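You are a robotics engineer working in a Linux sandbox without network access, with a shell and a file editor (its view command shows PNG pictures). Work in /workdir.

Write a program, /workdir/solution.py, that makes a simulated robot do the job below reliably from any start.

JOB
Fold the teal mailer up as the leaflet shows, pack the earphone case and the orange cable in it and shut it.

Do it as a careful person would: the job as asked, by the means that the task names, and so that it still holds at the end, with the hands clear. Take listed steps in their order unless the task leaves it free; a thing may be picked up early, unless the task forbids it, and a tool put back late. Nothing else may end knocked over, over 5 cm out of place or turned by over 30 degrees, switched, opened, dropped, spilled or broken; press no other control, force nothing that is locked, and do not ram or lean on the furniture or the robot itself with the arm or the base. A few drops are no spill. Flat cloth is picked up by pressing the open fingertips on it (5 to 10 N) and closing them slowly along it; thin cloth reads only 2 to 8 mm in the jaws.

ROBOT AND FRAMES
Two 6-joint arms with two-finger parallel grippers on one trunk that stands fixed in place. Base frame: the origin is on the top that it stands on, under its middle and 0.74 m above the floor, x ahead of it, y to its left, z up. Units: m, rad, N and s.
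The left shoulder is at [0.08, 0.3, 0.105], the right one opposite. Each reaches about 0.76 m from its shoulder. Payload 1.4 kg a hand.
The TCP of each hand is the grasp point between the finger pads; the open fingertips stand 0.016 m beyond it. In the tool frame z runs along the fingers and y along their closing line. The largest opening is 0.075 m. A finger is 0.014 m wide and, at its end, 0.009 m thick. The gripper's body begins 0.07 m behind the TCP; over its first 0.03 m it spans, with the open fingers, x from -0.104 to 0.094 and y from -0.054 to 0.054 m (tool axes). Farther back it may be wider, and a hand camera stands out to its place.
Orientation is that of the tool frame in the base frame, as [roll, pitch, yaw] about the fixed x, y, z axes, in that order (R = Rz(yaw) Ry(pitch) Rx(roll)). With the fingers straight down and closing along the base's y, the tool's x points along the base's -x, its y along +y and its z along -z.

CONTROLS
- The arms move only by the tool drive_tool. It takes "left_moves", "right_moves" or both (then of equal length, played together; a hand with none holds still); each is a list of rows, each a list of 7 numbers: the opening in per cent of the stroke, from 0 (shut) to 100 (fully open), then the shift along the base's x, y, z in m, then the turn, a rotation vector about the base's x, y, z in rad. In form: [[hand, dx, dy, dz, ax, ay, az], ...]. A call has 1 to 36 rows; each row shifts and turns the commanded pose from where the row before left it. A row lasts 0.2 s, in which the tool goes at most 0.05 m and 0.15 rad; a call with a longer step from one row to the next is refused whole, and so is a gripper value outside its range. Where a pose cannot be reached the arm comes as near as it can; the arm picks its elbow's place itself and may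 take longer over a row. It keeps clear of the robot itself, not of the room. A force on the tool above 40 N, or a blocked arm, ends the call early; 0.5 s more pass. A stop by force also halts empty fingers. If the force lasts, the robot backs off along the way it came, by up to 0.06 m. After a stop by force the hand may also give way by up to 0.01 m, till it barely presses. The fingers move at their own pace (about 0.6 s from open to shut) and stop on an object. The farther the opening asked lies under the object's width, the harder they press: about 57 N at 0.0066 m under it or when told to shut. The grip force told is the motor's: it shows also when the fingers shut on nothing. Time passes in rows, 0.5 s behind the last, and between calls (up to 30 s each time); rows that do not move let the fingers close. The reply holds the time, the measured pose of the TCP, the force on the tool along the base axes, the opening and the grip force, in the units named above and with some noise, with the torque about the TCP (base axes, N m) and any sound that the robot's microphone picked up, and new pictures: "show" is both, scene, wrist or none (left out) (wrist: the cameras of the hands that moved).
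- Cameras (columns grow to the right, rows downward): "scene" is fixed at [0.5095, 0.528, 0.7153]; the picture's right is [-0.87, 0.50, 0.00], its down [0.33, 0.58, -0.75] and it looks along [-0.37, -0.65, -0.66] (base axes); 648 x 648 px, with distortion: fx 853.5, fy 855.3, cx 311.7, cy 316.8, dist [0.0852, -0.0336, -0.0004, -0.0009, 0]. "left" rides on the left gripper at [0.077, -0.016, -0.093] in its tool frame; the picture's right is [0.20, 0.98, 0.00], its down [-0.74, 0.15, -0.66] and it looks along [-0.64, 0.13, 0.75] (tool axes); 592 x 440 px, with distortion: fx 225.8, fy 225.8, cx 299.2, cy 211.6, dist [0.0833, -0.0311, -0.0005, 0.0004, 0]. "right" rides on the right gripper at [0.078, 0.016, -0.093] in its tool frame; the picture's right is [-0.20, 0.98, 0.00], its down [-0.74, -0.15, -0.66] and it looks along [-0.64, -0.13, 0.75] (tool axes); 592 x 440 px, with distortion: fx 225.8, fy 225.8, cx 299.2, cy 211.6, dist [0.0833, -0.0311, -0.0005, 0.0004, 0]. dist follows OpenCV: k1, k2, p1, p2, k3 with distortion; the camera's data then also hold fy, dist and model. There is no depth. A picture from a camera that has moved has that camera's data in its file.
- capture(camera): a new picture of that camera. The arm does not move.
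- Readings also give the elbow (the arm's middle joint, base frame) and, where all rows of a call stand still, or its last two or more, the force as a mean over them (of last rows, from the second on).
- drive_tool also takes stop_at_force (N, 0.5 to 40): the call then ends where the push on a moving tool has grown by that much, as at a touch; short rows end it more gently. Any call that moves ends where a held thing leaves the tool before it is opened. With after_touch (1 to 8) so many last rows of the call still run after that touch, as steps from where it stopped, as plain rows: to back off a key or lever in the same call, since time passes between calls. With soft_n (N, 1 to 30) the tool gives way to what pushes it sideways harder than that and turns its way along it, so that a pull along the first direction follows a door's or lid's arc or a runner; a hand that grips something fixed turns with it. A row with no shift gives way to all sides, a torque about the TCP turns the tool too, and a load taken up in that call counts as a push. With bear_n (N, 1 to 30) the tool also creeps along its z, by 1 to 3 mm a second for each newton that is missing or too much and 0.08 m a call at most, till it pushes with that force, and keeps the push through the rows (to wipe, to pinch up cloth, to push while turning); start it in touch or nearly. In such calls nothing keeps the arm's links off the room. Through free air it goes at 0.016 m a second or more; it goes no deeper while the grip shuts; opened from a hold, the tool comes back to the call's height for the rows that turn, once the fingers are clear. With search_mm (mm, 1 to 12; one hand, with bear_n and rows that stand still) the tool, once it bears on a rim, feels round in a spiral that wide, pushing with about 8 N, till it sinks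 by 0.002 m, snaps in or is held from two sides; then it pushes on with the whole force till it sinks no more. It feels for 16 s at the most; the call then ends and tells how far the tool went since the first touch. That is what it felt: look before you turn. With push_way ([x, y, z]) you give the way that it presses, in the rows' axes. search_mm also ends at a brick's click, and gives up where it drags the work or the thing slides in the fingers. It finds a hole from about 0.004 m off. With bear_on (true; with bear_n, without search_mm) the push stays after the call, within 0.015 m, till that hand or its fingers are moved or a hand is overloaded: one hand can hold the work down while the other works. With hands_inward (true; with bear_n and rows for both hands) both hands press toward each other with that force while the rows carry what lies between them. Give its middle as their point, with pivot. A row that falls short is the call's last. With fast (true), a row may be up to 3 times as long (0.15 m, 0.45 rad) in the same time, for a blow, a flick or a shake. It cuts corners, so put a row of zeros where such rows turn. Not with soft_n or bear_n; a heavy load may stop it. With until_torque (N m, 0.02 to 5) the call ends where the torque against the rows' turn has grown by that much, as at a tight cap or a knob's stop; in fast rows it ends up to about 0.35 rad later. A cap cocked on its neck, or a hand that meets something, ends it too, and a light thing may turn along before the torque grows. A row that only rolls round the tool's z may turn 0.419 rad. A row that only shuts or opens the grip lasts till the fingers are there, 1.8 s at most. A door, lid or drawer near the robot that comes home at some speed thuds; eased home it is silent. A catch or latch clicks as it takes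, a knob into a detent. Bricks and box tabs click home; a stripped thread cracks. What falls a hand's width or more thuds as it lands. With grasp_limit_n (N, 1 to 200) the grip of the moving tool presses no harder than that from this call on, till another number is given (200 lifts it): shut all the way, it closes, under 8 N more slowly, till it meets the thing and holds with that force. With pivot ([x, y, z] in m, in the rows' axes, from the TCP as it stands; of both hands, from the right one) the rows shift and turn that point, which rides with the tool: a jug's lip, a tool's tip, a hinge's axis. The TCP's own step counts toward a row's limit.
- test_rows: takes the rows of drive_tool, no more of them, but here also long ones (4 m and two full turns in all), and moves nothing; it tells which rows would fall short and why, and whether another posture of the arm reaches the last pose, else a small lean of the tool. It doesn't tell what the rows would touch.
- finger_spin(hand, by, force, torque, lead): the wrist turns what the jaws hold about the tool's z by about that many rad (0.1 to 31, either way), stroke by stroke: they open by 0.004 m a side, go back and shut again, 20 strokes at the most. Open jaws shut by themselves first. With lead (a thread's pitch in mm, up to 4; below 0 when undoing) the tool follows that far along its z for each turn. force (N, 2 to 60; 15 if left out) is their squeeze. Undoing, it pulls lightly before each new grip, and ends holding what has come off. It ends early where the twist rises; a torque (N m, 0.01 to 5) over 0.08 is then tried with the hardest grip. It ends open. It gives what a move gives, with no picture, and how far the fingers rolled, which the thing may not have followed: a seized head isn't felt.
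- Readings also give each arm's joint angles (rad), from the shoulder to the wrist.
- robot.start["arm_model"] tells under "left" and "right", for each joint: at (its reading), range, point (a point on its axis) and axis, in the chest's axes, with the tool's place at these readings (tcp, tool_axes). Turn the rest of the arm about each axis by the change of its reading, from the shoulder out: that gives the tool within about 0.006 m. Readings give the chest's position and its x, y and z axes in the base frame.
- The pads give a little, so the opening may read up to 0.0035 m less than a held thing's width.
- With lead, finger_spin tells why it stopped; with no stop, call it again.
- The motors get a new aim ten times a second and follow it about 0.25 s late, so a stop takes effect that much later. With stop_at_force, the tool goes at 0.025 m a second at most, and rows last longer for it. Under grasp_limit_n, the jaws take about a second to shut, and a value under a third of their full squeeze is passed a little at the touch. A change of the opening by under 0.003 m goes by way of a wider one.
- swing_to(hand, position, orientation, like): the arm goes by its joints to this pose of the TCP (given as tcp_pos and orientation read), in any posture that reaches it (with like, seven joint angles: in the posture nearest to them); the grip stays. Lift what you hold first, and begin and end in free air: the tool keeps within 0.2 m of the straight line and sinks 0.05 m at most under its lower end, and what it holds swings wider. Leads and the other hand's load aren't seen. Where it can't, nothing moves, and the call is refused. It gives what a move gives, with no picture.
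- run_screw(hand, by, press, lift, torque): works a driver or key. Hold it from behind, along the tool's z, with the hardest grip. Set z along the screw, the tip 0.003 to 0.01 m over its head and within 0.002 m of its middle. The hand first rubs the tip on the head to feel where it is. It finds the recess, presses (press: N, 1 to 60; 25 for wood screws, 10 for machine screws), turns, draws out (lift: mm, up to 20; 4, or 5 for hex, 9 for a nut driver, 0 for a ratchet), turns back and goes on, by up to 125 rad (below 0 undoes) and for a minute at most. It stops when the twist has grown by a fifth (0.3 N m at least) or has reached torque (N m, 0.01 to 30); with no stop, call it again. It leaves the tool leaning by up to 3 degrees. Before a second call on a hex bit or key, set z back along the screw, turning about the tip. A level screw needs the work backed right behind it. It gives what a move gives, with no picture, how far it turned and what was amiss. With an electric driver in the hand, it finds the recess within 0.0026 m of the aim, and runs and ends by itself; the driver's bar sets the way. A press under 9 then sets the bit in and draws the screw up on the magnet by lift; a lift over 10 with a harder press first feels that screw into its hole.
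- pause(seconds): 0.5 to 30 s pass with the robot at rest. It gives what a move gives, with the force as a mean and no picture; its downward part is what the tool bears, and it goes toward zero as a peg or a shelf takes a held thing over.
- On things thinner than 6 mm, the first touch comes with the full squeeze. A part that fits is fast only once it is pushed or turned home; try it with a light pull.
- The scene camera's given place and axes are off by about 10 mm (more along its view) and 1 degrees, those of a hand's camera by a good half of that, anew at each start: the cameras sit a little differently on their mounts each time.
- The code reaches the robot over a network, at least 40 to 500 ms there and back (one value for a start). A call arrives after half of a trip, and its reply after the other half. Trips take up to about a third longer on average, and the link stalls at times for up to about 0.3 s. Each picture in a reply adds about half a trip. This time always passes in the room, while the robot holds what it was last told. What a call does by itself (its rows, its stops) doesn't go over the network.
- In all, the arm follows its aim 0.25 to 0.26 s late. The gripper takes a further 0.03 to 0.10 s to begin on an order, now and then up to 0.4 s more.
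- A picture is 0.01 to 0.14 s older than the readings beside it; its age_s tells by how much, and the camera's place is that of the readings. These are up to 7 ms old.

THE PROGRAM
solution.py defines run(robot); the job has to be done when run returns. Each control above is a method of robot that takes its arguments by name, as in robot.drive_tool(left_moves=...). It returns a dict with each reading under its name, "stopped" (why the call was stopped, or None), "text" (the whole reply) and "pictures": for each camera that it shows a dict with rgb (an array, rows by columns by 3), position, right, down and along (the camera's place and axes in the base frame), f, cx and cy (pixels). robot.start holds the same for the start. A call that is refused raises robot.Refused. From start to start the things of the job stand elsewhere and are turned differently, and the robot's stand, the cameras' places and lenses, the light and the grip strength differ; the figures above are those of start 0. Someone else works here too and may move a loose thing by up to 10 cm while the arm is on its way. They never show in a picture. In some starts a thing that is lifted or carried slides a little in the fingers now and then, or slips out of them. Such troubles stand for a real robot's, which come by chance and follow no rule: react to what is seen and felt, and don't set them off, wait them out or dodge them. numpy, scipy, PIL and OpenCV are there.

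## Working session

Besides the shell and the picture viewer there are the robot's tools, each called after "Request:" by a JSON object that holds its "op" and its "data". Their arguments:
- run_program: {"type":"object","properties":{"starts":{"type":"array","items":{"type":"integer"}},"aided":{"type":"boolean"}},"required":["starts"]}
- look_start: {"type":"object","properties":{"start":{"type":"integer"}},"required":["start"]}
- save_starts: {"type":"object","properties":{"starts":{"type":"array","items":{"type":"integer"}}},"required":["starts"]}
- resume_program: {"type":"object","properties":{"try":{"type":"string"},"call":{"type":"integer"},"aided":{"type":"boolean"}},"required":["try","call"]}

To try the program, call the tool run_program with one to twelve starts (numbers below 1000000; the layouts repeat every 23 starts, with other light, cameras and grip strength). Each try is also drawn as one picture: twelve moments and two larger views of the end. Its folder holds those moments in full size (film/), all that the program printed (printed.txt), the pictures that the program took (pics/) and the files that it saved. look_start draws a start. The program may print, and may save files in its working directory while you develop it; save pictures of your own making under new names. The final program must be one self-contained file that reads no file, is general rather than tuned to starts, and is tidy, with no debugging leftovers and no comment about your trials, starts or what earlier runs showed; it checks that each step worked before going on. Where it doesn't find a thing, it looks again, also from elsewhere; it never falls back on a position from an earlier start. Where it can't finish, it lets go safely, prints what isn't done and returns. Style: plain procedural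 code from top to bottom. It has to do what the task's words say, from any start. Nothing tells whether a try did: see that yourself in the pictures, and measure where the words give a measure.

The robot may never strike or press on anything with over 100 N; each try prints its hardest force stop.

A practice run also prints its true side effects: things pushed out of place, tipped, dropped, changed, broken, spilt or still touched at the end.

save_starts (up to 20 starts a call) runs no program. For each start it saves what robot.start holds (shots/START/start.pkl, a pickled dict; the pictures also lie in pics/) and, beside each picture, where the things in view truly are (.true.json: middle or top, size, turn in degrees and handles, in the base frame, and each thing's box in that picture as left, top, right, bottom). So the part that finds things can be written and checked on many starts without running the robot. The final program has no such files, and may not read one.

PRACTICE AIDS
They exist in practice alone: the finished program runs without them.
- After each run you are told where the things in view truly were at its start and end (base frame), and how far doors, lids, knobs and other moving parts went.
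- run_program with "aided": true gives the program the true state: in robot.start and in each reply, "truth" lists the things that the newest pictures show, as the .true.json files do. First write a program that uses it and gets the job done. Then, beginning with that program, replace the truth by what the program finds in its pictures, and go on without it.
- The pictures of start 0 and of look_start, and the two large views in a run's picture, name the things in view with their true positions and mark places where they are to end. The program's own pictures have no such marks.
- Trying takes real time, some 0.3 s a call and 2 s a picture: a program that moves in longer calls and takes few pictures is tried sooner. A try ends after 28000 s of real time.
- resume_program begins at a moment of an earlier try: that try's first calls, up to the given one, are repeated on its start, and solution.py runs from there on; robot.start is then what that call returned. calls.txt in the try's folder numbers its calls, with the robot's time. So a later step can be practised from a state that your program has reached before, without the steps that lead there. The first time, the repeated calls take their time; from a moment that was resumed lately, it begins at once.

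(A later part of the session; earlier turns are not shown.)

```bash
cd /workdir; cat src/d_steps.py; cat src/y_run.py
```

```text
# ---------------------------------------------------------------- poses and moves that the steps share

def both(pose, *args):
    return pose(1, *args) | pose(-1, *args)


def watch(s):
    return at(s, (20, 165, 125), lean(90, 15, -90), OPEN)


def ready(s, width=0):
    return at(s, (0, 200, 100), lean(90, 45, -50), width)


def along_wall(s, point, tilt, pitch, gap, width=None, push=(0, 0, 0)):
    """Jaws across a side wall; the inner pad's tip goes to the point while they are gap apart."""
    return at(s, point, turn(X, -tilt) @ turn(Y, pitch) @ DOWN, gap if width is None else width, -gap / 2, push)


def spring(stiffness, degrees, arm):
    """The force that holds a crease of this stiffness (N m per rad) at an angle, at this arm."""
    return 1000 * stiffness * np.radians(0.46 * degrees + 5) * np.clip(degrees / 20, 0, 1) / arm


def press_down(pose, force, above=25):
    """Hold the card to the table; pose(z, force) gives the hand."""
    move(pose(above), slow(pose(2), 8), slow(pose(2, force), 8))


def shutting(pose):
    """Steps that shut the jaws gently; pose(width) gives the hand."""
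    return [lasting(pose(34), 2)] + [pose(width) for width in (27, 21, 16, 11, 7, 4, 0, 0)]


def carry(target, hands, parts=5):
    """Slide the mailer to a new place; hands() gives the poses that hold it."""
    start, steps = S['place'], []
    for share in np.arange(1, parts + 1) / parts:
        S['place'] = start + share * (np.array(target) - start)
        steps.append(hands())
    move(*steps, speed=10)


def front_grip(s, width=0, z=22, v=45, u=57.5, force=0):
    return at(s, (u, v, z), lean(82, 37, -90), width, push=(0, 0, -force))


def grip_front(s):
    move(front_grip(s, OPEN, 95, 90), front_grip(s, OPEN, 85), slow(front_grip(s, OPEN), 20),
         *shutting(lambda width: front_grip(s, width)))


def release_front(s):
    move(slow(front_grip(s), 12), *[front_grip(s, width) for width in (8, 15, 22, 30)],
         front_grip(s, 30, 90), front_grip(s, 30, 100, 130, 40))


# ---------------------------------------------------------------- getting ready

def calibrate(postures, views):
    """Learn the errors of the joints and cameras from views of the flat blank."""
    for posture in postures:
        move(posture)
        views = views + take(1, -1)
    search(views[:3], S['place'], (15, 15, 6), (15, 15, 6))
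    if fit(views, np.zeros(len(KEYS)), (45, 35, 25, 18, 12, 8, 5, 4, 4), learn=True) < 0.7:
        raise Trouble('the views of the flat mailer do not agree')
    S['edge'] = table_edge(views)
    S['views'] = views
    for s in (1, -1):
        take_stock(s)


def find_blank():
    forget_errors()
    S.update(place=np.array([250., 0, 0]), angles=np.zeros(len(KEYS)))
    move(both(lambda s: at(s, (0, 290, 150), lean(90, 5, -80), OPEN)))
    views = take(1, -1, 0)
    search(views, (220, -40, 0), (120, 220, 56), (20, 20, 8))
    found = S['place']
    S['place'] = np.array([max(found[0], 250), np.clip(found[1], -130, 100), 0])
    postures = [both(lambda s: at(s, (0, 160, 110), lean(90, 10, -70), OPEN)),
                both(lambda s: at(s, (10, 150, 90), lean(90, 35, -40), OPEN)),
                both(lambda s: at(s, (-10, 110, 100), DOWN, OPEN))]
    S['place'] = found
    calibrate(postures, views)


def find(thing):
    """Where the thing lies; the hands look round for it if need be."""
    seen = spot(thing, S['views'])
    for x, y in ((260, 290), (260, 420), (240, 180), (300, 500)):
        if seen is not None and seen[3] > 0.45:
            break
        move(*[goal(s, (x, s * y, 140), lean(90 * s, 5, -70 * s), OPEN) for s in (1, -1)])
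        seen = spot(thing, take(1, -1, 0))
    if seen is None:
        raise Trouble(f'the {thing} is not in sight')
    return seen


def reachable(s, steps):
    """Whether the hand can take these poses without meeting its limits or the robot."""
    rows, q, last = [], S['posture'][s], S['sent'][s]
    for step in steps:
        pose = step[s][0]
        q = inverse(s, pose, q)
        tips, asked = forward(s, q)[0], command(s, q, np.zeros(3))
        if np.linalg.norm(tips[:3, 3] - pose[:3, 3]) > 2 or np.linalg.norm(turn_between(tips, pose)) > 0.05:
            return False
        rows.append([100., *map(float, (asked[:3, 3] - last[:3, 3]) / 1000), *map(float, turn_between(last, asked))])
        last = asked
    return 'every row is in reach' in S['robot'].test_rows(**{NAME[s] + '_moves': rows})['text']


def pick_up(thing, s, grips):
    """Take the thing with hand s. A grip is (the hand's turn against the thing's length, the yaw
    that the hand should be near). Returns the grip's turn and the hand's rotation."""
    seen = find(thing)
    for _ in range(4):
        for (against, near), tilt in ((grip, tilt) for grip in grips for tilt in (0, 12, 25, 38)):
            yaw = (seen[2] + against - near + 90) % 180 - 90 + near
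            rotation = lean(yaw, tilt, yaw)
            over = lambda z, width=OPEN: goal(s, (*(seen[:2] + (z - 10) * np.tan(np.radians(tilt / 2)) * turn(Z, yaw)[:2, 0]), z), rotation, width)
            if reachable(s, [over(70), over(35), over(4)]):
                break
        else:
            raise Trouble(f'the {thing} cannot be reached')
        move(over(70))
        last, S['views'] = seen, take(s)
        seen = find(thing)
        if np.hypot(*(seen - last)[:2]) < 6 and abs((seen[2] - last[2] + 90) % 180 - 90) < 8:
            break
    move(over(30), slow(over(4), 10))
    move(lasting(over(4, 0), 5), grasp_limit_n=30)
    move(over(70, 0), speed=20)
    if not holds(thing, s):
        move(lasting(over(70), 3), grasp_limit_n=200)
        S['views'] = take(s)
        raise Trouble(f'the {thing} is not in the hand')
    return against, rotation


def holds(thing, s):
    return read_width(s) > 0.35 * SIZES[thing][1]


def park_case():
    """Set the case down where the mailer does not pass and the left hand can take it later."""
    x, y, yaw, _ = find('earphone case')
    if y < 0 or (x > 190 and y > 275 and abs(yaw % 180 - 90) < 30):
        return
    against, rotation = pick_up('earphone case', 1, [(0, -60), (90, 0)])
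    facing = -rotation[:, 0]
    rotation = turn(Z, against - 80 - np.degrees(np.arctan2(facing[1], facing[0]))) @ rotation
    over = lambda z, width=0: goal(1, (232, 295, z), rotation, width)
    move(over(70), over(20), slow(over(3), 8), speed=30)
    move(lasting(over(3, OPEN), 4), slow(over(70, OPEN), 20), grasp_limit_n=200)


def drag(target):
    """Take the flat blank by the rims of its front ears and slide it."""
    beside = lambda v, z: both(lambda s: at(s, (82, v, z), DOWN))
    move(beside(168, 70), beside(168, 25), slow(beside(168, -4), 8), slow(beside(132, -4), 10))
    carry(target, lambda: beside(132, -4))
    move(beside(170, -4), beside(170, 60), speed=20)


def bring_to_edge():
    """Lay the blank so that its front wall sticks out over the table's edge."""
    drag((S['edge'] - 22, 32, 0))
    move(both(lambda s: at(s, (0, 170, 110), lean(90, 10, -80), OPEN)))
    views = take(1, -1, 0)
    search(views, S['place'], (100, 100, 24), (20, 20, 8))
    calibrate([both(lambda s: at(s, (-40, 110, 110), DOWN, OPEN)),
               both(lambda s: along_wall(s, (0, 110, 70), 30, 22, 50)),
               both(lambda s: at(s, (-30, 200, 70), lean(90, 50, -30), OPEN)),
               both(lambda s: at(s, (0, 150, 60), lean(90, 37, -90), OPEN)),
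               both(ready, OPEN)], views)
    move(both(watch))


# ---------------------------------------------------------------- the front and back walls

def raise_back():
    """Tip the blank on the table's edge, slip a finger under the lid's wing and swing the lid over."""
    def lever(z):
        return at(1, (104, 60, z), lean(150, 15, -30))

    def anchor(u, v):
        return lambda z, force=0: at(1, (u, v, z), lean(88, 54, 0), push=(0, 0, -force))

    def finger(point, tilt, roll, push=(0, 0, 0), toward=90):
        return at(-1, point, lean(toward, tilt, toward - 90 + roll), OPEN, 37, push)

    def lift(degrees, arm, v, tilt, roll, off, stiffness=0.5, toward=90):
        point, way = on('back', -56.5 - arm, v, off, back=degrees)
        return finger(point, tilt, roll, way * spring(stiffness, degrees, arm), toward)

    middle, aside = anchor(8, 60), anchor(14, 112)
    move(lever(70) | ready(-1, OPEN), lever(25) | finger((-90, 165, 70), 30, 0),
         finger((-160, 155, 35), 62, 10), finger((-168, 155, 12), 66, 10))
    move(lever(-19), speed=6)
    move(finger((-170, 105, 12), 66, 10), speed=15)
    move(slow(lever(25), 8), middle(45))
    press_down(middle, 25)
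    move(lift(20, 112, 98, 66, 20, 4), lift(40, 110, 95, 66, 38, 1), lift(62, 108, 92, 66, 55, -2),
         lift(85, 105, 90, 66, 68, -5), lift(105, 102, 88, 66, 75, -8), lift(85, 105, 90, 66, 68, -5, 0.3),
         lift(62, 108, 90, 66, 55, -2, 0), lift(50, 108, 88, 66, 48, 2, 0), speed=15)
    move(slow(middle(4), 15), middle(16), aside(16))
    press_down(aside, 25, 16)
    move(lift(62, 108, 88, 66, 55, -2, 0.2), lift(85, 105, 88, 66, 68, -5), lift(105, 102, 86, 66, 75, -8),
         lift(122, 100, 85, 64, 78, -9), lift(138, 98, 84, 60, 80, -10), lift(152, 98, 84, 56, 80, -10), speed=15)
    move(lift(122, 100, 86, 64, 78, -5, 0.2), lift(100, 102, 88, 66, 75, -2, 0), lift(85, 105, 90, 66, 68, 3, 0),
         lift(76, 108, 95, 66, 65, 10, 0, 92), lift(76, 108, 170, 66, 65, 10, 0, 95), speed=12)
    move(finger((-20, 210, 100), 40, 30, toward=92), slow(aside(4), 15), aside(30), both(ready), both(watch))
    look(back=72, wing=6)


def raise_front():
    def anchor(z, force=0):
        return at(1, (-15, -15, z), lean(92, 30, -90), push=(0, 0, -force))

    def fold(degrees, toward, tilt, arm, off, stiffness=0.45):
        point, way = on('front', 56.5 + arm, 35, off, front=degrees)
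        return at(-1, point, lean(toward, tilt, 0), push=way * spring(stiffness, degrees, arm))

    move(at(-1, (100, 150, 70), lean(100, 35, 0)) | at(1, (30, 100, 40), lean(92, 42, -45)),
         at(1, (10, 40, 30), lean(92, 33, -82)), at(-1, (138, 50, 20), lean(88, 62, 0)) | anchor(25))
    press_down(anchor, 22)
    move(at(-1, (136, 35, -28), lean(88, 62, 0)), at(-1, (110, 35, -28), lean(74, 64, 0)), speed=20)
    move(fold(0, 74, 64, 54, 20), fold(30, 75, 64, 52, 12), fold(60, 75, 62, 50, 8), fold(90, 72, 58, 50, 8),
         fold(115, 72, 54, 48, 8), fold(135, 75, 50, 48, 7), fold(155, 77, 48, 48, 6, 0.5), speed=12)
    wait(12)
    move(fold(135, 80, 47, 48, 9, 0), fold(110, 80, 47, 48, 11, 0), fold(85, 80, 47, 48, 13, 0),
         fold(80, 80, 47, 95, 13, 0), speed=15)
    move(slow(anchor(4), 15), anchor(40), at(1, (0, 60, 85), lean(90, 34, -85)),
         at(1, (0, 150, 95), lean(90, 45, -50)) | at(-1, (20, 200, 100), lean(95, 45, -30)), both(watch))
    look(front=88, front_ear=-12)


def set_back():
    """Bend the back wall far over by itself, so that it stays upright."""
    def anchor(z, force=0, v=122):
        return at(1, (-2, v, z), lean(90, 54, 0), push=(0, 0, -force))

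    def fold(degrees, toward, tilt, off, stiffness=0.45):
        point, way = on('back', -104.5, 60, off, back=degrees)
        return at(-1, point, lean(toward, tilt, -90), push=way * spring(stiffness, degrees, 48))

    move(both(ready), anchor(70, v=150) | at(-1, (-85, 200, 70), lean(125, 58, -70)),
         anchor(25) | at(-1, (-98, 165, 42), lean(148, 62, -90)))
    press_down(anchor, 24)
    move(at(-1, (-98, 60, 42), lean(150, 62, -90)), speed=25)
    move(fold(72, 150, 62, 8, 0), fold(90, 145, 56, 8, 0.1), fold(108, 140, 48, 8, 0.2), fold(125, 135, 38, 7, 0.3),
         fold(140, 130, 30, 6), fold(155, 125, 25, 5, 0.55), speed=12)
    wait(12)
    move(fold(135, 130, 32, 7, 0), fold(110, 140, 48, 9, 0), fold(85, 145, 56, 11, 0),
         at(-1, (-88, 60, 46), lean(145, 58, -90)), speed=15)
    move(at(-1, (-88, 170, 48), lean(140, 58, -90)), at(-1, (-40, 210, 100), lean(100, 45, -50)), speed=25)
    move(slow(anchor(4), 15), anchor(30), both(ready), both(watch))
    look(back=86, back_ear=-10)


def nudge_back(s):
    """Push the back wall upright again where it has sagged."""
    def behind(point, force=0):
        return at(s, point, lean(100, 56, -80), push=(force, 0, 0))

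    def lid(degrees, off, force=0):
        return behind(on('back', -146.5, 80, off, back=degrees)[0], force)

    move(at(s, (-20, 185, 95), lean(92, 50, -50)), behind((-115, 165, 85)), behind((-115, 80, 80)))
    move(lid(75, 11), lid(85, 9), lid(94, 8, 1), speed=12)
    wait(3)
    move(lid(80, 13), behind((-90, 175, 85)), ready(s), speed=25)
    move(watch(s))
    look(back=88)


# ---------------------------------------------------------------- the ears

def fold_back_ear(s):
    def fold(degrees, off=8, stiffness=0.08, back=86):
        point, way = on('back ear', -72.5, 128, off, back=back, back_ear=degrees)
        return at(s, point, lean(90, 55, -10), push=way * spring(stiffness, degrees, 38))

    move(at(s, (-30, 200, 70), lean(90, 50, -30)), at(s, (-93, 175, 24), lean(90, 55, -10)),
         at(s, (-93, 130, 18), lean(90, 55, -10)))
    move(fold(-10, 14), fold(25, 11), fold(60), fold(90), fold(115), fold(140), fold(162, back=80), speed=12)
    wait(9)
    move(fold(140, 8, 0), fold(115, 8, 0), fold(90, 14, 0), at(s, (-20, 160, 50), lean(90, 55, -10)), speed=20)


def fold_front_ear(s):
    def finger(point, push=(0, 0, 0)):
        return at(s, point, lean(90, 39, -90), push=push)

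    def fold(degrees, off=9, stiffness=0.07):
        point, way = on('front ear', 78.5, 130, off, front=89, front_ear=degrees)
        return finger(point, way * spring(stiffness, degrees, 40))

    move(at(s, (10, 165, 90), lean(90, 48, -50)), finger((50, 150, 90)), finger((95, 130, 85)), finger((95, 128, 22)))
    move(fold(-10, 12), fold(25), fold(60), fold(90), fold(115), fold(135), fold(156), speed=12)
    wait(6)
    move(fold(135, 9, 0), fold(115, 9, 0), fold(90, 14, 0), finger((15, 130, 40)), speed=20)
    move(finger((15, 160, 100)))


def fold_ears(s):
    grip_front(-s)
    move(ready(s))
    fold_back_ear(s)
    fold_front_ear(s)
    release_front(-s)
    move(both(watch))
    look(side=s, back=78, back_ear=95, front_ear=98)


# ---------------------------------------------------------------- the side walls

def raise_side(s):
    """Tip the mailer to get a finger under the side flap, stand its outer wall up and bend the rest inward."""
    def finger(v, z):
        return at(s, (12, v, z), lean(90, 58, 0))

    def tipped(degrees):
        rotation = turn(X, -degrees)
        return at(-s, rotation @ [57.5, 45 - 94.5, 22] + 94.5 * Y, rotation @ lean(82, 37, -90))

    def lift(outer, bend, arm, off, tilt, pitch, force, width=0):
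        point, way = on('inner', 0, 163.2 + arm, off, outer=outer, top=0.6 * bend, inner=0.4 * bend)
        return along_wall(s, point, tilt, pitch, width, push=way * force)

    grip_front(-s)
    carry((min(320, S['edge'] - 35), 18 * s, 0), lambda: front_grip(-s) | at(s, (0, 220, 100), lean(95, 48, -35)))
    look()
    move(finger(245, 50), lasting(slow(finger(245, 15) | tipped(10), 12), 8), slow(finger(200, 15), 12))
    move(lasting(front_grip(-s), 5), front_grip(-s, force=14), speed=8)
    move(lift(25, 6, 34, 16, 58, 5, 0), lift(45, 8, 32, 10, 58, 10, 1), lift(65, 10, 34, 7, 60, 14, 1), speed=12)
    carry((min(297, S['edge'] - 50), 25 * s, 12 * s), lambda: lift(65, 10, 34, 7, 60, 14, 1) | front_grip(-s), 8)
    look(side=s, outer=62, top=5, inner=5)
    move(front_grip(-s, force=14) | lift(70, 10, 37, 6, 60, 20, 1), lasting(lift(75, 10, 39, 5, 60, 22, 1, OPEN), 4),
         lift(90, 14, 42, 3, 60, 24, 1.5, OPEN), speed=12)
    move(curl(s, 35, 25, 56, 25, (0, -2, -1), gap=72), curl(s, 55, 42, 48, 26, (0, -2, -2), slack=2),
         curl(s, 72, 55, 40, 28, (0, -1, -3)), curl(s, 87, 63, 33, 29, (0, -1, -4)), speed=12)
    release_front(-s)
    move(watch(-s))
    look(side=s, outer=90, top=82, inner=12)


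def curl(s, bend, top, tilt, pitch, push, arm=42, u=-4, gap=None, slack=0):
    """The inner pad bends the inner wall, in all by bend, while the outer pad backs the outer wall."""
    point = on('inner', u, 163.2 + arm, outer=90, top=top, inner=bend - top)[0]
    across, slant = 94.8 + slack - point[1], np.radians(tilt)
    if gap is None:
        gap = across / np.cos(slant) if tilt > 0 else across * np.cos(slant) - (65 - point[2]) * np.sin(slant)
    return lasting(along_wall(s, point, tilt, pitch, min(gap, OPEN), push=push), 2)


def latch_side(s):
    """Roll the inner wall down over the ears and press its tabs into their slots."""
    def clamp(force):
        return along_wall(s, (-11, 85, 35), -4, 20, 14, 0, (0, 0, -force))

    def on_top(z, force=0):
        return along_wall(s, (0, 87, z), 0, 17, 0, push=(0, 0, -force))

    move(curl(s, 96, 72, 24, 28, (0, 0, -5), 42, -6), curl(s, 108, 88, 14, 26, (0, 0, -6), 40, -8))
    move(curl(s, 120, 95, 7, 24, (0, 0, -7), 38, -10), curl(s, 134, 100, 2, 22, (0, 0, -7), 36, -11))
    move(curl(s, 148, 100, -2, 20, (0, 0, -7), 34, -11), curl(s, 158, 100, -4, 20, (0, 0, -7), 33, -11))
    move(lasting(clamp(7), 6))
    move(lasting(clamp(7), 4), grasp_limit_n=11)
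    for force in (16, 24, 30):
        move(clamp(force), speed=6)
        if 'click' in S['heard']:
            break
    move(clamp(2), speed=12)
    pose = fingertips(s)
    away = mailer_frame(S['place'])[:3, :3]
    move(lasting(goal(s, pose[:3, 3], pose[:3, :3], 38), 3),
         goal(s, pose[:3, 3] + away @ [10, 5 * s, 45], turn(away[:, 0], -10 * s) @ pose[:3, :3], 38),
         speed=15, grasp_limit_n=200)
    move(watch(s))
    look(side=s, outer=90, top=82, inner=98, back_ear=90, front_ear=90)
    move(lasting(on_top(80), 4), slow(on_top(68), 10), slow(on_top(66, 18), 8))
    move(slow(on_top(70), 15), along_wall(s, (15, 95, 85), 10, 12, 0), watch(s))
    look(side=s, top=88, inner=92)


def roll_side(s):
    raise_side(s)
    latch_side(s)


def centre():
    grip_front(1)
    carry((min(305, S['edge'] - 50), 0, 0), lambda: front_grip(1) | watch(-1))
    release_front(1)
    move(both(watch))
    look()


# ---------------------------------------------------------------- the job

STAGES = [('find', find_blank), ('park', park_case), ('edge', bring_to_edge), ('back', raise_back), ('front', raise_front), ('setback', set_back),
          ('earsR', lambda: fold_ears(-1)), ('earsL', lambda: fold_ears(1)), ('nudge', lambda: nudge_back(1)),
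          ('sideL', lambda: roll_side(1)), ('sideR', lambda: roll_side(-1)), ('centre', centre)]
```

```bash
cd /workdir; cat dev/shim.py dev/truth.py dev/mk.py dev/pr.sh dev/off.py dev/sheet.py
```

```text
# ======== development shim ========
import sys, pickle, copy, base64, traceback, time, zlib
np.set_printoptions(precision=1, suppress=True, linewidth=200)
DEV = dict(n=0, truth=None, looks=[], snaps={}, shift=None, log=[])
def _state(): return copy.deepcopy({k: v for k, v in S.items() if k not in ('robot', 'views', 'reply')})
class Spy:
    def __init__(o, r): o.r = r; o.start = r.start; o.Refused = r.Refused
    def __getattr__(o, name):
        def f(**k):
            out = getattr(o.r, name)(**k); DEV['n'] += 1
            if out.get('truth'): DEV['truth'] = out['truth']
            if out.get('stopped'): print('   STOP', out['stopped'][:110])
            if name != 'test_rows':
                for l in out['text'].split('\n'):
                    if 'out of reach' in l: print('   REACH', l[:5], l.split('can:')[1][:130])
            if out.get('heard'): print('   HEARD', out['heard'])
            return out
        return f
def _true():
    if not DEV['truth']: return None, np.full(len(KEYS), np.nan), {}
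    p, a, by = true_state(DEV['truth'])
    if p is not None and DEV['shift'] is not None:
        p = np.r_[carried(DEV['shift'][0], np.r_[p[:2], 0])[:2], p[2] + DEV['shift'][1]]
    return p, a, by
def _where():
    f = sys._getframe(2)
    return f'{f.f_code.co_name}:{f.f_lineno - f.f_code.co_firstlineno}'
def _I(x): return ','.join(str(int(round(k))) for k in x)
def _report(tag, hands):
    p, a, by = _true(); inv = np.linalg.inv(mailer_frame(S['place'] if p is None else p)); t = ''
    for s in hands:
        tips = fingertips(s); e = inv[:3, :3] @ (tips[:3, 3] - S['goal'][s][0][:3, 3])
        t += f" {NAME[s][0]}({_I(carried(inv, tips[:3, 3]))}) e({_I(e)}) w{read_width(s):.0f}"
    m = by.get('teal mailer', {})
    print(f"[{DEV['n']}] {tag}{t} |", '' if p is None else _I(p), 'tilt%d' % m['tilt'] if m.get('tilt') else '', show_angles(a))
_move, _look, _calibrate, _spot = move, look, calibrate, spot
def move(*steps, **k):
    tag = _where()
    try: _move(*steps, **k)
    finally: _report(tag, [s for s in (1, -1) if any(s in w for w in steps)])
def _keep(views): return [{k: (np.clip(np.dstack(x) - 6, 0, 255).astype(np.uint8) if k == 'rgb' else x) for k, x in v.items() if k not in ('teal', 'hidden')} for v in views]
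_take = take
def take(*sides):
    wait(0.5); out = []; DEV['raw'] = []
    for s in sides:
        pic = S['robot'].capture(camera=NAME[s])['pictures'][NAME[s]]; out.append(make_view(s, pic))
        DEV['raw'].append((s, {**pic, 'rgb': cv2.imencode('.png', pic['rgb'])[1]}))
    DEV['log'].append(dict(n=DEV['n'], raw=DEV['raw'], reply={k: v for k, v in S['reply'].items() if k not in ('pictures', 'truth')}, state=_state(), true=_true(), tag=_where()))
    return out
def look(*args, **k):
    tag = _where(); i = len(DEV['log']); t0 = time.process_time()
    out = _look(*args, **k)
    DEV['log'][i].update(look=(args, k), tag=tag)
    p, a, by = _true()
    if p is None: print(f"[{DEV['n']}] LOOK {tag}", _I(S['place']), show_angles(S['angles']), out); return out
    if TRUTH:
        S['place'] = p; S['angles'] = np.where(np.isnan(a), S['angles'], a)
        print(f"[{DEV['n']}] LOOK {tag}", _I(p), show_angles(S['angles']))
    else:
        print(f"[{DEV['n']}] LOOK {tag}", _I(p), show_angles(a), '|| off', S['place'] - p, show_angles(S['angles'] - a, 4), out, '%.1fs' % (time.process_time() - t0))
    return out
def calibrate(*a):
    try: _calibrate(*a)
    finally:
        DEV['shift'] = None; p = _true()[0]
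        if p is not None: DEV['shift'] = (mailer_frame(S['place']) @ np.linalg.inv(mailer_frame(p)), S['place'][2] - p[2])
        print('CAL', S['place'], p, 'edge', S.get('edge'), S['errors'][1][:6], S['errors'][-1][:6], S['errors'][0][6:])
def spot(thing, views):
    out = _spot(thing, views); t = _true()[2].get(thing)
    print('   SPOT', thing, out, t and (_I(carried(DEV['shift'][0], np.array(t['centre']) * 1000)), round(t['yaw'] + DEV['shift'][1])))
    return out
def run(robot):
    spy = Spy(robot); DEV['truth'] = robot.start.get('truth'); first = 0
    if RESUME:
        blobs = pickle.loads(zlib.decompress(base64.b64decode(RESUME)))
        name, st, n, shift, _ = min(blobs, key=lambda b: abs(b[4] - robot.start['t']) + np.abs(b[1]['joints0'] - np.array(robot.start.get('left_joint angles'))).sum())
        S.update(st); S.update(robot=spy, reply=robot.start, views=[]); DEV.update(n=n, shift=shift); first = [x[0] for x in STAGES].index(name)
    else: begin(spy)
    try:
        for name, stage in STAGES[first:]:
            if name in SKIP: continue
            DEV['snaps'][name] = (name, _state() | {'joints0': np.array(S['reply']['left_joint angles'])}, DEV['n'], DEV['shift'], S['reply']['t'])
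            print('==', name, DEV['n'])
            stage()
            if name == LAST: break
    except Exception: print('FAILED', traceback.format_exc()[-500:])
    pickle.dump(DEV['log'], open('looks.pkl', 'wb')); pickle.dump(DEV['snaps'], open('snaps.pkl', 'wb'))
    print(' ' * 3000)

TRUE_KEYS={'front wall':('front',0),'back wall':('back',0),'lid':('lid',0),'tuck flap':('tuck',0)}
for _a,_s in (('right',1),('left',-1)):
    TRUE_KEYS.update({f'{_a} front ear':('front ear',_s),f'{_a} back ear':('back ear',_s),f'{_a} outer wall':('outer',_s),f'{_a} wall top':('top',_s),f'{_a} inner wall':('inner',_s),f'{_a} lid wing':('wing',_s)})
SHORT=[{'bottom':'_','front':'F','back':'B','lid':'L','tuck':'T','front ear':'EF','back ear':'EB','outer':'O','top':'C','inner':'I','wing':'W'}[n]+{0:'',1:'l',-1:'r'}[s] for n,s in KEYS]
def true_state(things):
    things=things['things'] if isinstance(things,dict) else things
    by={t['name']:t for t in things}; m=by.get('teal mailer'); ang=np.full(len(KEYS),np.nan); ang[0]=0
    part={TRUE_KEYS[n[12:]]:t for n,t in by.items() if n[12:] in TRUE_KEYS}
    for k,t in part.items(): ang[KEYS.index(k)]=t['now']
    if not m: return None,ang,by
    for w,sg in (('front',1),('back',-1)):
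        for s in (1,-1):
            if (w,0) not in part and (w+' ear',s) in part:
                a=turn(Z,90-m['yaw'])@part[w+' ear',s]['axis']; a=a*np.sign(a[2]+1e-9); x=np.degrees(np.arctan2(a[2],a[0]*sg)); ang[index(w)]=0 if a[2]==0 else x
    return np.array([m['centre'][0]*1000,m['centre'][1]*1000,(m['yaw']-90.+180)%360-180]),ang,by
def show_angles(a,least=1.5): return ' '.join(f'{n}={x:.0f}' for n,x in sorted(zip(SHORT,a)) if abs(x)>=least)
#!/usr/bin/env python3
"""mk.py [truth] [last=stage] [from=run:stage] [skip=a,b]"""
import sys,glob,pickle,base64,zlib
A=dict((a.split('=')+[1])[:2] for a in sys.argv[1:])
src=''.join(open(f).read() for f in sorted(glob.glob('/workdir/src/[a-y]_*.py')))+open('/workdir/dev/truth.py').read()+open('/workdir/dev/shim.py').read()
res=None
if 'from' in A:
    r,st=A['from'].split(':'); blobs=[]
    for d in sum((sorted(glob.glob(f'/workdir/runs/{x}*')) for x in r.split(',')),[]):
        s=pickle.load(open(d+'/snaps.pkl','rb'))
        if st in s: blobs.append(s[st]); print(d.split('/')[-1],s[st][2],end='; ')
    res=base64.b64encode(zlib.compress(pickle.dumps(blobs))).decode()
src+=f"\nTRUTH={'truth' in A}\nLAST={A.get('last')!r}\nSKIP={A.get('skip','').split(',')!r}\nRESUME={res!r}\n"
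compile(src,'solution.py','exec'); open('/workdir/solution.py','w').write(src); print('built',src.count('\n'))
#!/bin/bash
d=$(ls -d /workdir/runs/${1}* | sort -V | tail -1); echo $d; grep -v '^ *$' $d/printed.txt | cut -c1-${W:-220}
"""offline helpers for the new program"""
import sys,pickle,glob,json,time,os,numpy as np,cv2
from PIL import Image
np.set_printoptions(precision=1,suppress=True,linewidth=200)
exec(''.join(open(f).read() for f in sorted(glob.glob('/workdir/src/[a-y]_*.py'))))
exec(open('/workdir/dev/truth.py').read())
class Bot: pass
def run_dir(r): return sorted(glob.glob(f'/workdir/runs/{r}*'))[-1]
def start_from(st):
    b=Bot(); b.start=st; begin(b); forget_errors(); S['angles']=np.zeros(len(KEYS))
def draw(view,place=None,angles=None,scale=1):
    im=np.clip(np.dstack(view['rgb'])-6,0,255); im=(255*(im/255)**0.7); im[view['hidden']>0]=im[view['hidden']>0]*0.7+[50,0,50]
    im=cv2.resize(im.astype(np.uint8),None,fx=scale,fy=scale,interpolation=cv2.INTER_CUBIC)
    if place is not False:
        fr=folded(S['angles'] if angles is None else angles,S['place'] if place is None else place)[0]
        r=visible_rim(view,camera(view)[0],fr)
        for p,f in zip(r[2],r[5]): cv2.circle(im,tuple(np.round((p+.5)*scale-.5).astype(int)),1,(255,255,0) if f else (255,0,0),-1)
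    return im
def sheet(ims,c=3,w=592,name='/tmp/a.png'):
    h=int(w*440/592); out=[]
    for i in ims:
        k=min(w/i.shape[1],h/i.shape[0]); i=cv2.resize(i,None,fx=k,fy=k,interpolation=cv2.INTER_AREA if k<1 else cv2.INTER_CUBIC)[:h,:w]
        o=np.zeros((h,w,3),np.uint8); o[:i.shape[0],:i.shape[1]]=i; out.append(o)
    c=min(c,len(out)); out+=[out[0]*0]*(-len(out)%c)
    Image.fromarray(np.vstack([np.hstack(out[i:i+c]) for i in range(0,len(out),c)])).save(name)
#!/usr/bin/env python3
"""sheet.py [run] pattern... -> /tmp/a.png ; env S=scale C=cols CROP=l,t,r,b"""
import sys,glob,os
from PIL import Image,ImageDraw
runs=sorted(glob.glob('/workdir/runs/*'),key=lambda p:int(os.path.basename(p).split('_')[0]))
a=sys.argv[1:]
run=runs[-1]
if a and a[0].startswith('@'): run=[r for r in runs if os.path.basename(r).startswith(a[0][1:])][-1]; a=a[1:]
fs=[]
for p in a: fs+=sorted(glob.glob(f'{run}/pics/{p}.png')) or sorted(glob.glob(f'{run}/{p}.png'))
s=float(os.environ.get('S',1)); c=int(os.environ.get('C',3))
ims=[Image.open(f).convert('RGB') for f in fs]
if 'CROP' in os.environ: ims=[i.crop(tuple(map(int,os.environ['CROP'].split(',')))) if ('scene' in f or 'film' in f or 'ALL' in os.environ) else i for i,f in zip(ims,fs)]
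ims=[i.resize((int(i.width*s),int(i.height*s)),Image.LANCZOS) for i in ims]
if 'FLIP' in os.environ: ims=[i.rotate(180) if ('left' in f or 'right' in f) else i for i,f in zip(ims,fs)]
w=max(i.width for i in ims);h=max(i.height for i in ims); c=min(c,len(ims))
W=Image.new('RGB',(w*c,h*((len(ims)+c-1)//c)))
for k,(i,f) in enumerate(zip(ims,fs)):
    ImageDraw.Draw(i).text((3,3),os.path.basename(f)[:-4],fill=(255,255,0)); W.paste(i,(k%c*w,k//c*h))
W.save('/tmp/a.png'); print(run,len(fs),W.size)
```

```bash
cd /workdir; dev/pr.sh 074_start9 | cut -c1-230 | head -120
```

```text
/workdir/runs/074_start9
== find 0
[1] find_blank:3 l(39,452,151) e(0,1,1) w75 r(-10,-127,149) e(1,0,-1) w75 | 250,-163,5  
[6] calibrate:3 l(25,193,112) e(-2,1,2) w75 r(-2,-128,112) e(0,0,2) w75 | 250,-163,5  
[10] calibrate:3 l(35,179,90) e(-1,-1,0) w75 r(9,-118,90) e(-1,1,0) w75 | 250,-163,5  
[14] calibrate:3 l(11,144,102) e(-1,1,2) w75 r(-6,-76,100) e(0,1,0) w75 | 250,-163,5  
CAL [ 237.7 -165.7    4.6] [ 250. -163.    5.] edge 355.0 [-0.2 -0.6  1.8  0.2 -1.6  1.8] [-0.2 -0.2  1.1  2.2  1.9  2.3] [ 0.5 -0.7  9.1  1.   1.2  0.8]
== park 17
   SPOT earphone case [122.9 187.9 127.6   0.9] ('118,185,10', 129)
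   SPOT earphone case [122.9 187.9 127.6   0.9] ('118,185,10', 129)
[20] pick_up:13 l(-82,356,69) e(1,0,-1) w75 | 238,-166,5  
   SPOT earphone case [118.8 189.2 127.9   0.8] ('118,185,10', 129)
[23] pick_up:18 l(-92,365,6) e(-1,1,2) w75 | 238,-166,5  
[24] pick_up:19 l(-92,365,4) e(-2,1,0) w45 | 238,-166,5  
[25] pick_up:20 l(-87,359,67) e(-1,1,-3) w45 | 238,-166,5  
[26] park_case:9 l(30,458,4) e(-1,-2,1) w45 | 238,-166,5  
[27] park_case:10 l(30,460,69) e(-1,0,-1) w75 | 238,-166,5  
== edge 27
[28] drag:3 l(83,150,-3) e(-2,16,1) w0 r(85,-147,-3) e(0,-17,1) w0 | 235,-168,5  
[29] carry:6 l(85,148,-2) e(-4,14,2) w0 r(85,-148,-5) e(-1,-18,-1) w0 | 327,29,1  EFl=2 EFr=-2
[30] drag:5 l(86,174,56) e(0,2,-4) w0 r(89,-169,53) e(0,-1,-7) w0 | 327,31,0  
[31] bring_to_edge:3 l(6,173,110) e(1,1,0) w75 r(8,-169,106) e(1,0,-4) w75 | 327,31,0  
[36] calibrate:3 l(-34,111,111) e(1,0,1) w75 r(-32,-109,109) e(1,0,-1) w75 | 327,31,0  F=179
[40] calibrate:3 l(5,134,56) e(0,1,-1) w50 r(6,-131,56) e(-1,0,-2) w50 | 327,31,0  
[44] calibrate:3 l(-26,200,70) e(-1,-1,0) w75 r(-24,-199,67) e(-1,0,-3) w75 | 327,31,0  F=179
[48] calibrate:3 l(4,152,60) e(-1,1,0) w75 r(6,-149,59) e(-1,0,-1) w75 | 327,31,0  
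[52] calibrate:3 l(3,200,99) e(-1,-1,-1) w75 r(7,-199,98) e(-1,0,-2) w75 | 327,31,0  F=179
CAL [326.8  29.4  -0.3] [338.  34.   0.] edge 353.0 [ 0.2 -0.5  1.4  0.4 -1.2  1.9] [-0.2 -0.1  1.3  2.2  2.1  2.4] [-2.8 -0.6  8.8  1.   1.4  0.9]
[56] bring_to_edge:11 l(18,165,124) e(-2,0,-1) w75 r(20,-165,124) e(0,0,-1) w75 | 327,29,0  
== back 56
[57] raise_back:16 l(104,60,29) e(0,0,4) w0 r(-160,-140,47) e(1,0,2) w75 | 327,29,0  
[58] raise_back:18 l(102,59,-11) e(0,-1,8) w0 | 329,29,0 tilt13 F=-2
[59] raise_back:19 r(-161,-89,47) e(5,1,2) w75 | 329,29,0 tilt13 F=-2
[60] raise_back:20 l(7,60,45) e(0,0,0) w0 | 328,29,0 tilt7 F=-2
[61] press_down:2 l(5,62,-1) e(-2,2,-3) w0 | 328,29,0  B=7 F=-2 L=2 Wr=11
[62] raise_back:22 r(-101,-78,103) e(0,1,-1) w75 | 327,30,0  B=52 F=-2 Wr=9
[63] raise_back:25 l(13,112,19) e(-1,1,3) w0 | 327,30,0  B=52 F=-2 Wr=9
[64] press_down:2 l(13,113,-1) e(-1,2,-3) w0 | 327,30,0  B=52 F=-2 Wr=9
[65] raise_back:27 r(54,-85,47) e(-8,-2,2) w75 | 332,29,2  B=141 EBl=-8 EBr=-8 F=178 L=15 Wr=52
[66] raise_back:29 r(-70,-163,116) e(0,2,-2) w75 | 332,29,2  B=72 F=-2 Wr=24
[67] raise_back:31 l(19,165,126) e(-2,0,1) w74 r(10,-165,123) e(1,1,-2) w75 | 332,29,2  B=72 F=178 Wr=24
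[71] LOOK raise_back:32 332,29,2 B=72 F=178 Wr=24
== front 71
[72] raise_front:8 l(-16,-14,26) e(-1,1,1) w0 r(138,-52,21) e(0,-2,1) w0 | 332,29,2  B=72 F=-2 L=2 Wr=24
[73] press_down:2 l(-20,-9,-2) e(-5,6,-4) w0 | 332,29,2  B=72 F=-2 L=2 Wr=24
[74] raise_front:11 r(116,-35,-28) e(6,0,0) w0 | 332,29,2  B=72 L=2 Wr=24
[75] raise_front:12 r(25,-36,24) e(9,-1,-4) w0 | 332,29,2  B=72 EFl=-14 EFr=-14 F=142 L=2 Wr=24
[77] raise_front:15 r(89,-32,93) e(0,1,0) w0 | 331,29,1  B=72 EFl=-11 EFr=-11 F=87 L=2 Wr=24
[78] raise_front:17 l(18,166,123) e(0,0,-2) w75 r(26,-164,120) e(2,0,-5) w75 | 331,29,1  B=72 EFl=-11 EFr=-11 F=87 Wr=24
[82] LOOK raise_front:19 331,29,1 B=72 EFl=-11 EFr=-11 F=87 Wr=24
== setback 82
[83] set_back:9 l(-1,123,28) e(1,1,3) w0 r(-98,-164,39) e(0,1,-3) w0 | 331,29,1  B=72 EFl=-11 F=87 Wr=24
[84] press_down:2 l(1,127,-1) e(1,5,-3) w0 | 331,29,2  B=72 EFl=-11 F=87 Wr=24
[85] set_back:12 r(-98,-59,39) e(1,-1,-3) w0 | 331,29,2  B=72 EFl=-11 F=87 L=2 Wr=24
[86] set_back:13 r(-23,-63,27) e(-4,-3,-1) w0 | 333,29,2  B=141 EBl=-8 EBr=-8 EFl=-11 EFr=-11 F=87 L=2 Wr=24
[88] set_back:16 r(-91,-59,43) e(1,0,-3) w0 | 334,29,2  B=88 EBl=-12 EBr=-12 EFl=-11 F=84 Wr=19
[89] set_back:18 r(-47,-208,98) e(0,1,-2) w0 | 334,29,2  B=88 EBl=-12 EBr=-12 EFl=-11 F=84 Wr=19
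[90] set_back:19 l(20,167,123) e(0,2,-2) w75 r(16,-165,124) e(1,1,-1) w75 | 333,29,2  B=88 EBl=-12 EBr=-12 EFl=-11 EFr=-11 F=84 Wr=19
[94] LOOK set_back:20 333,29,2 B=88 EBl=-12 EBr=-12 EFl=-11 EFr=-11 F=84 Wr=19
```

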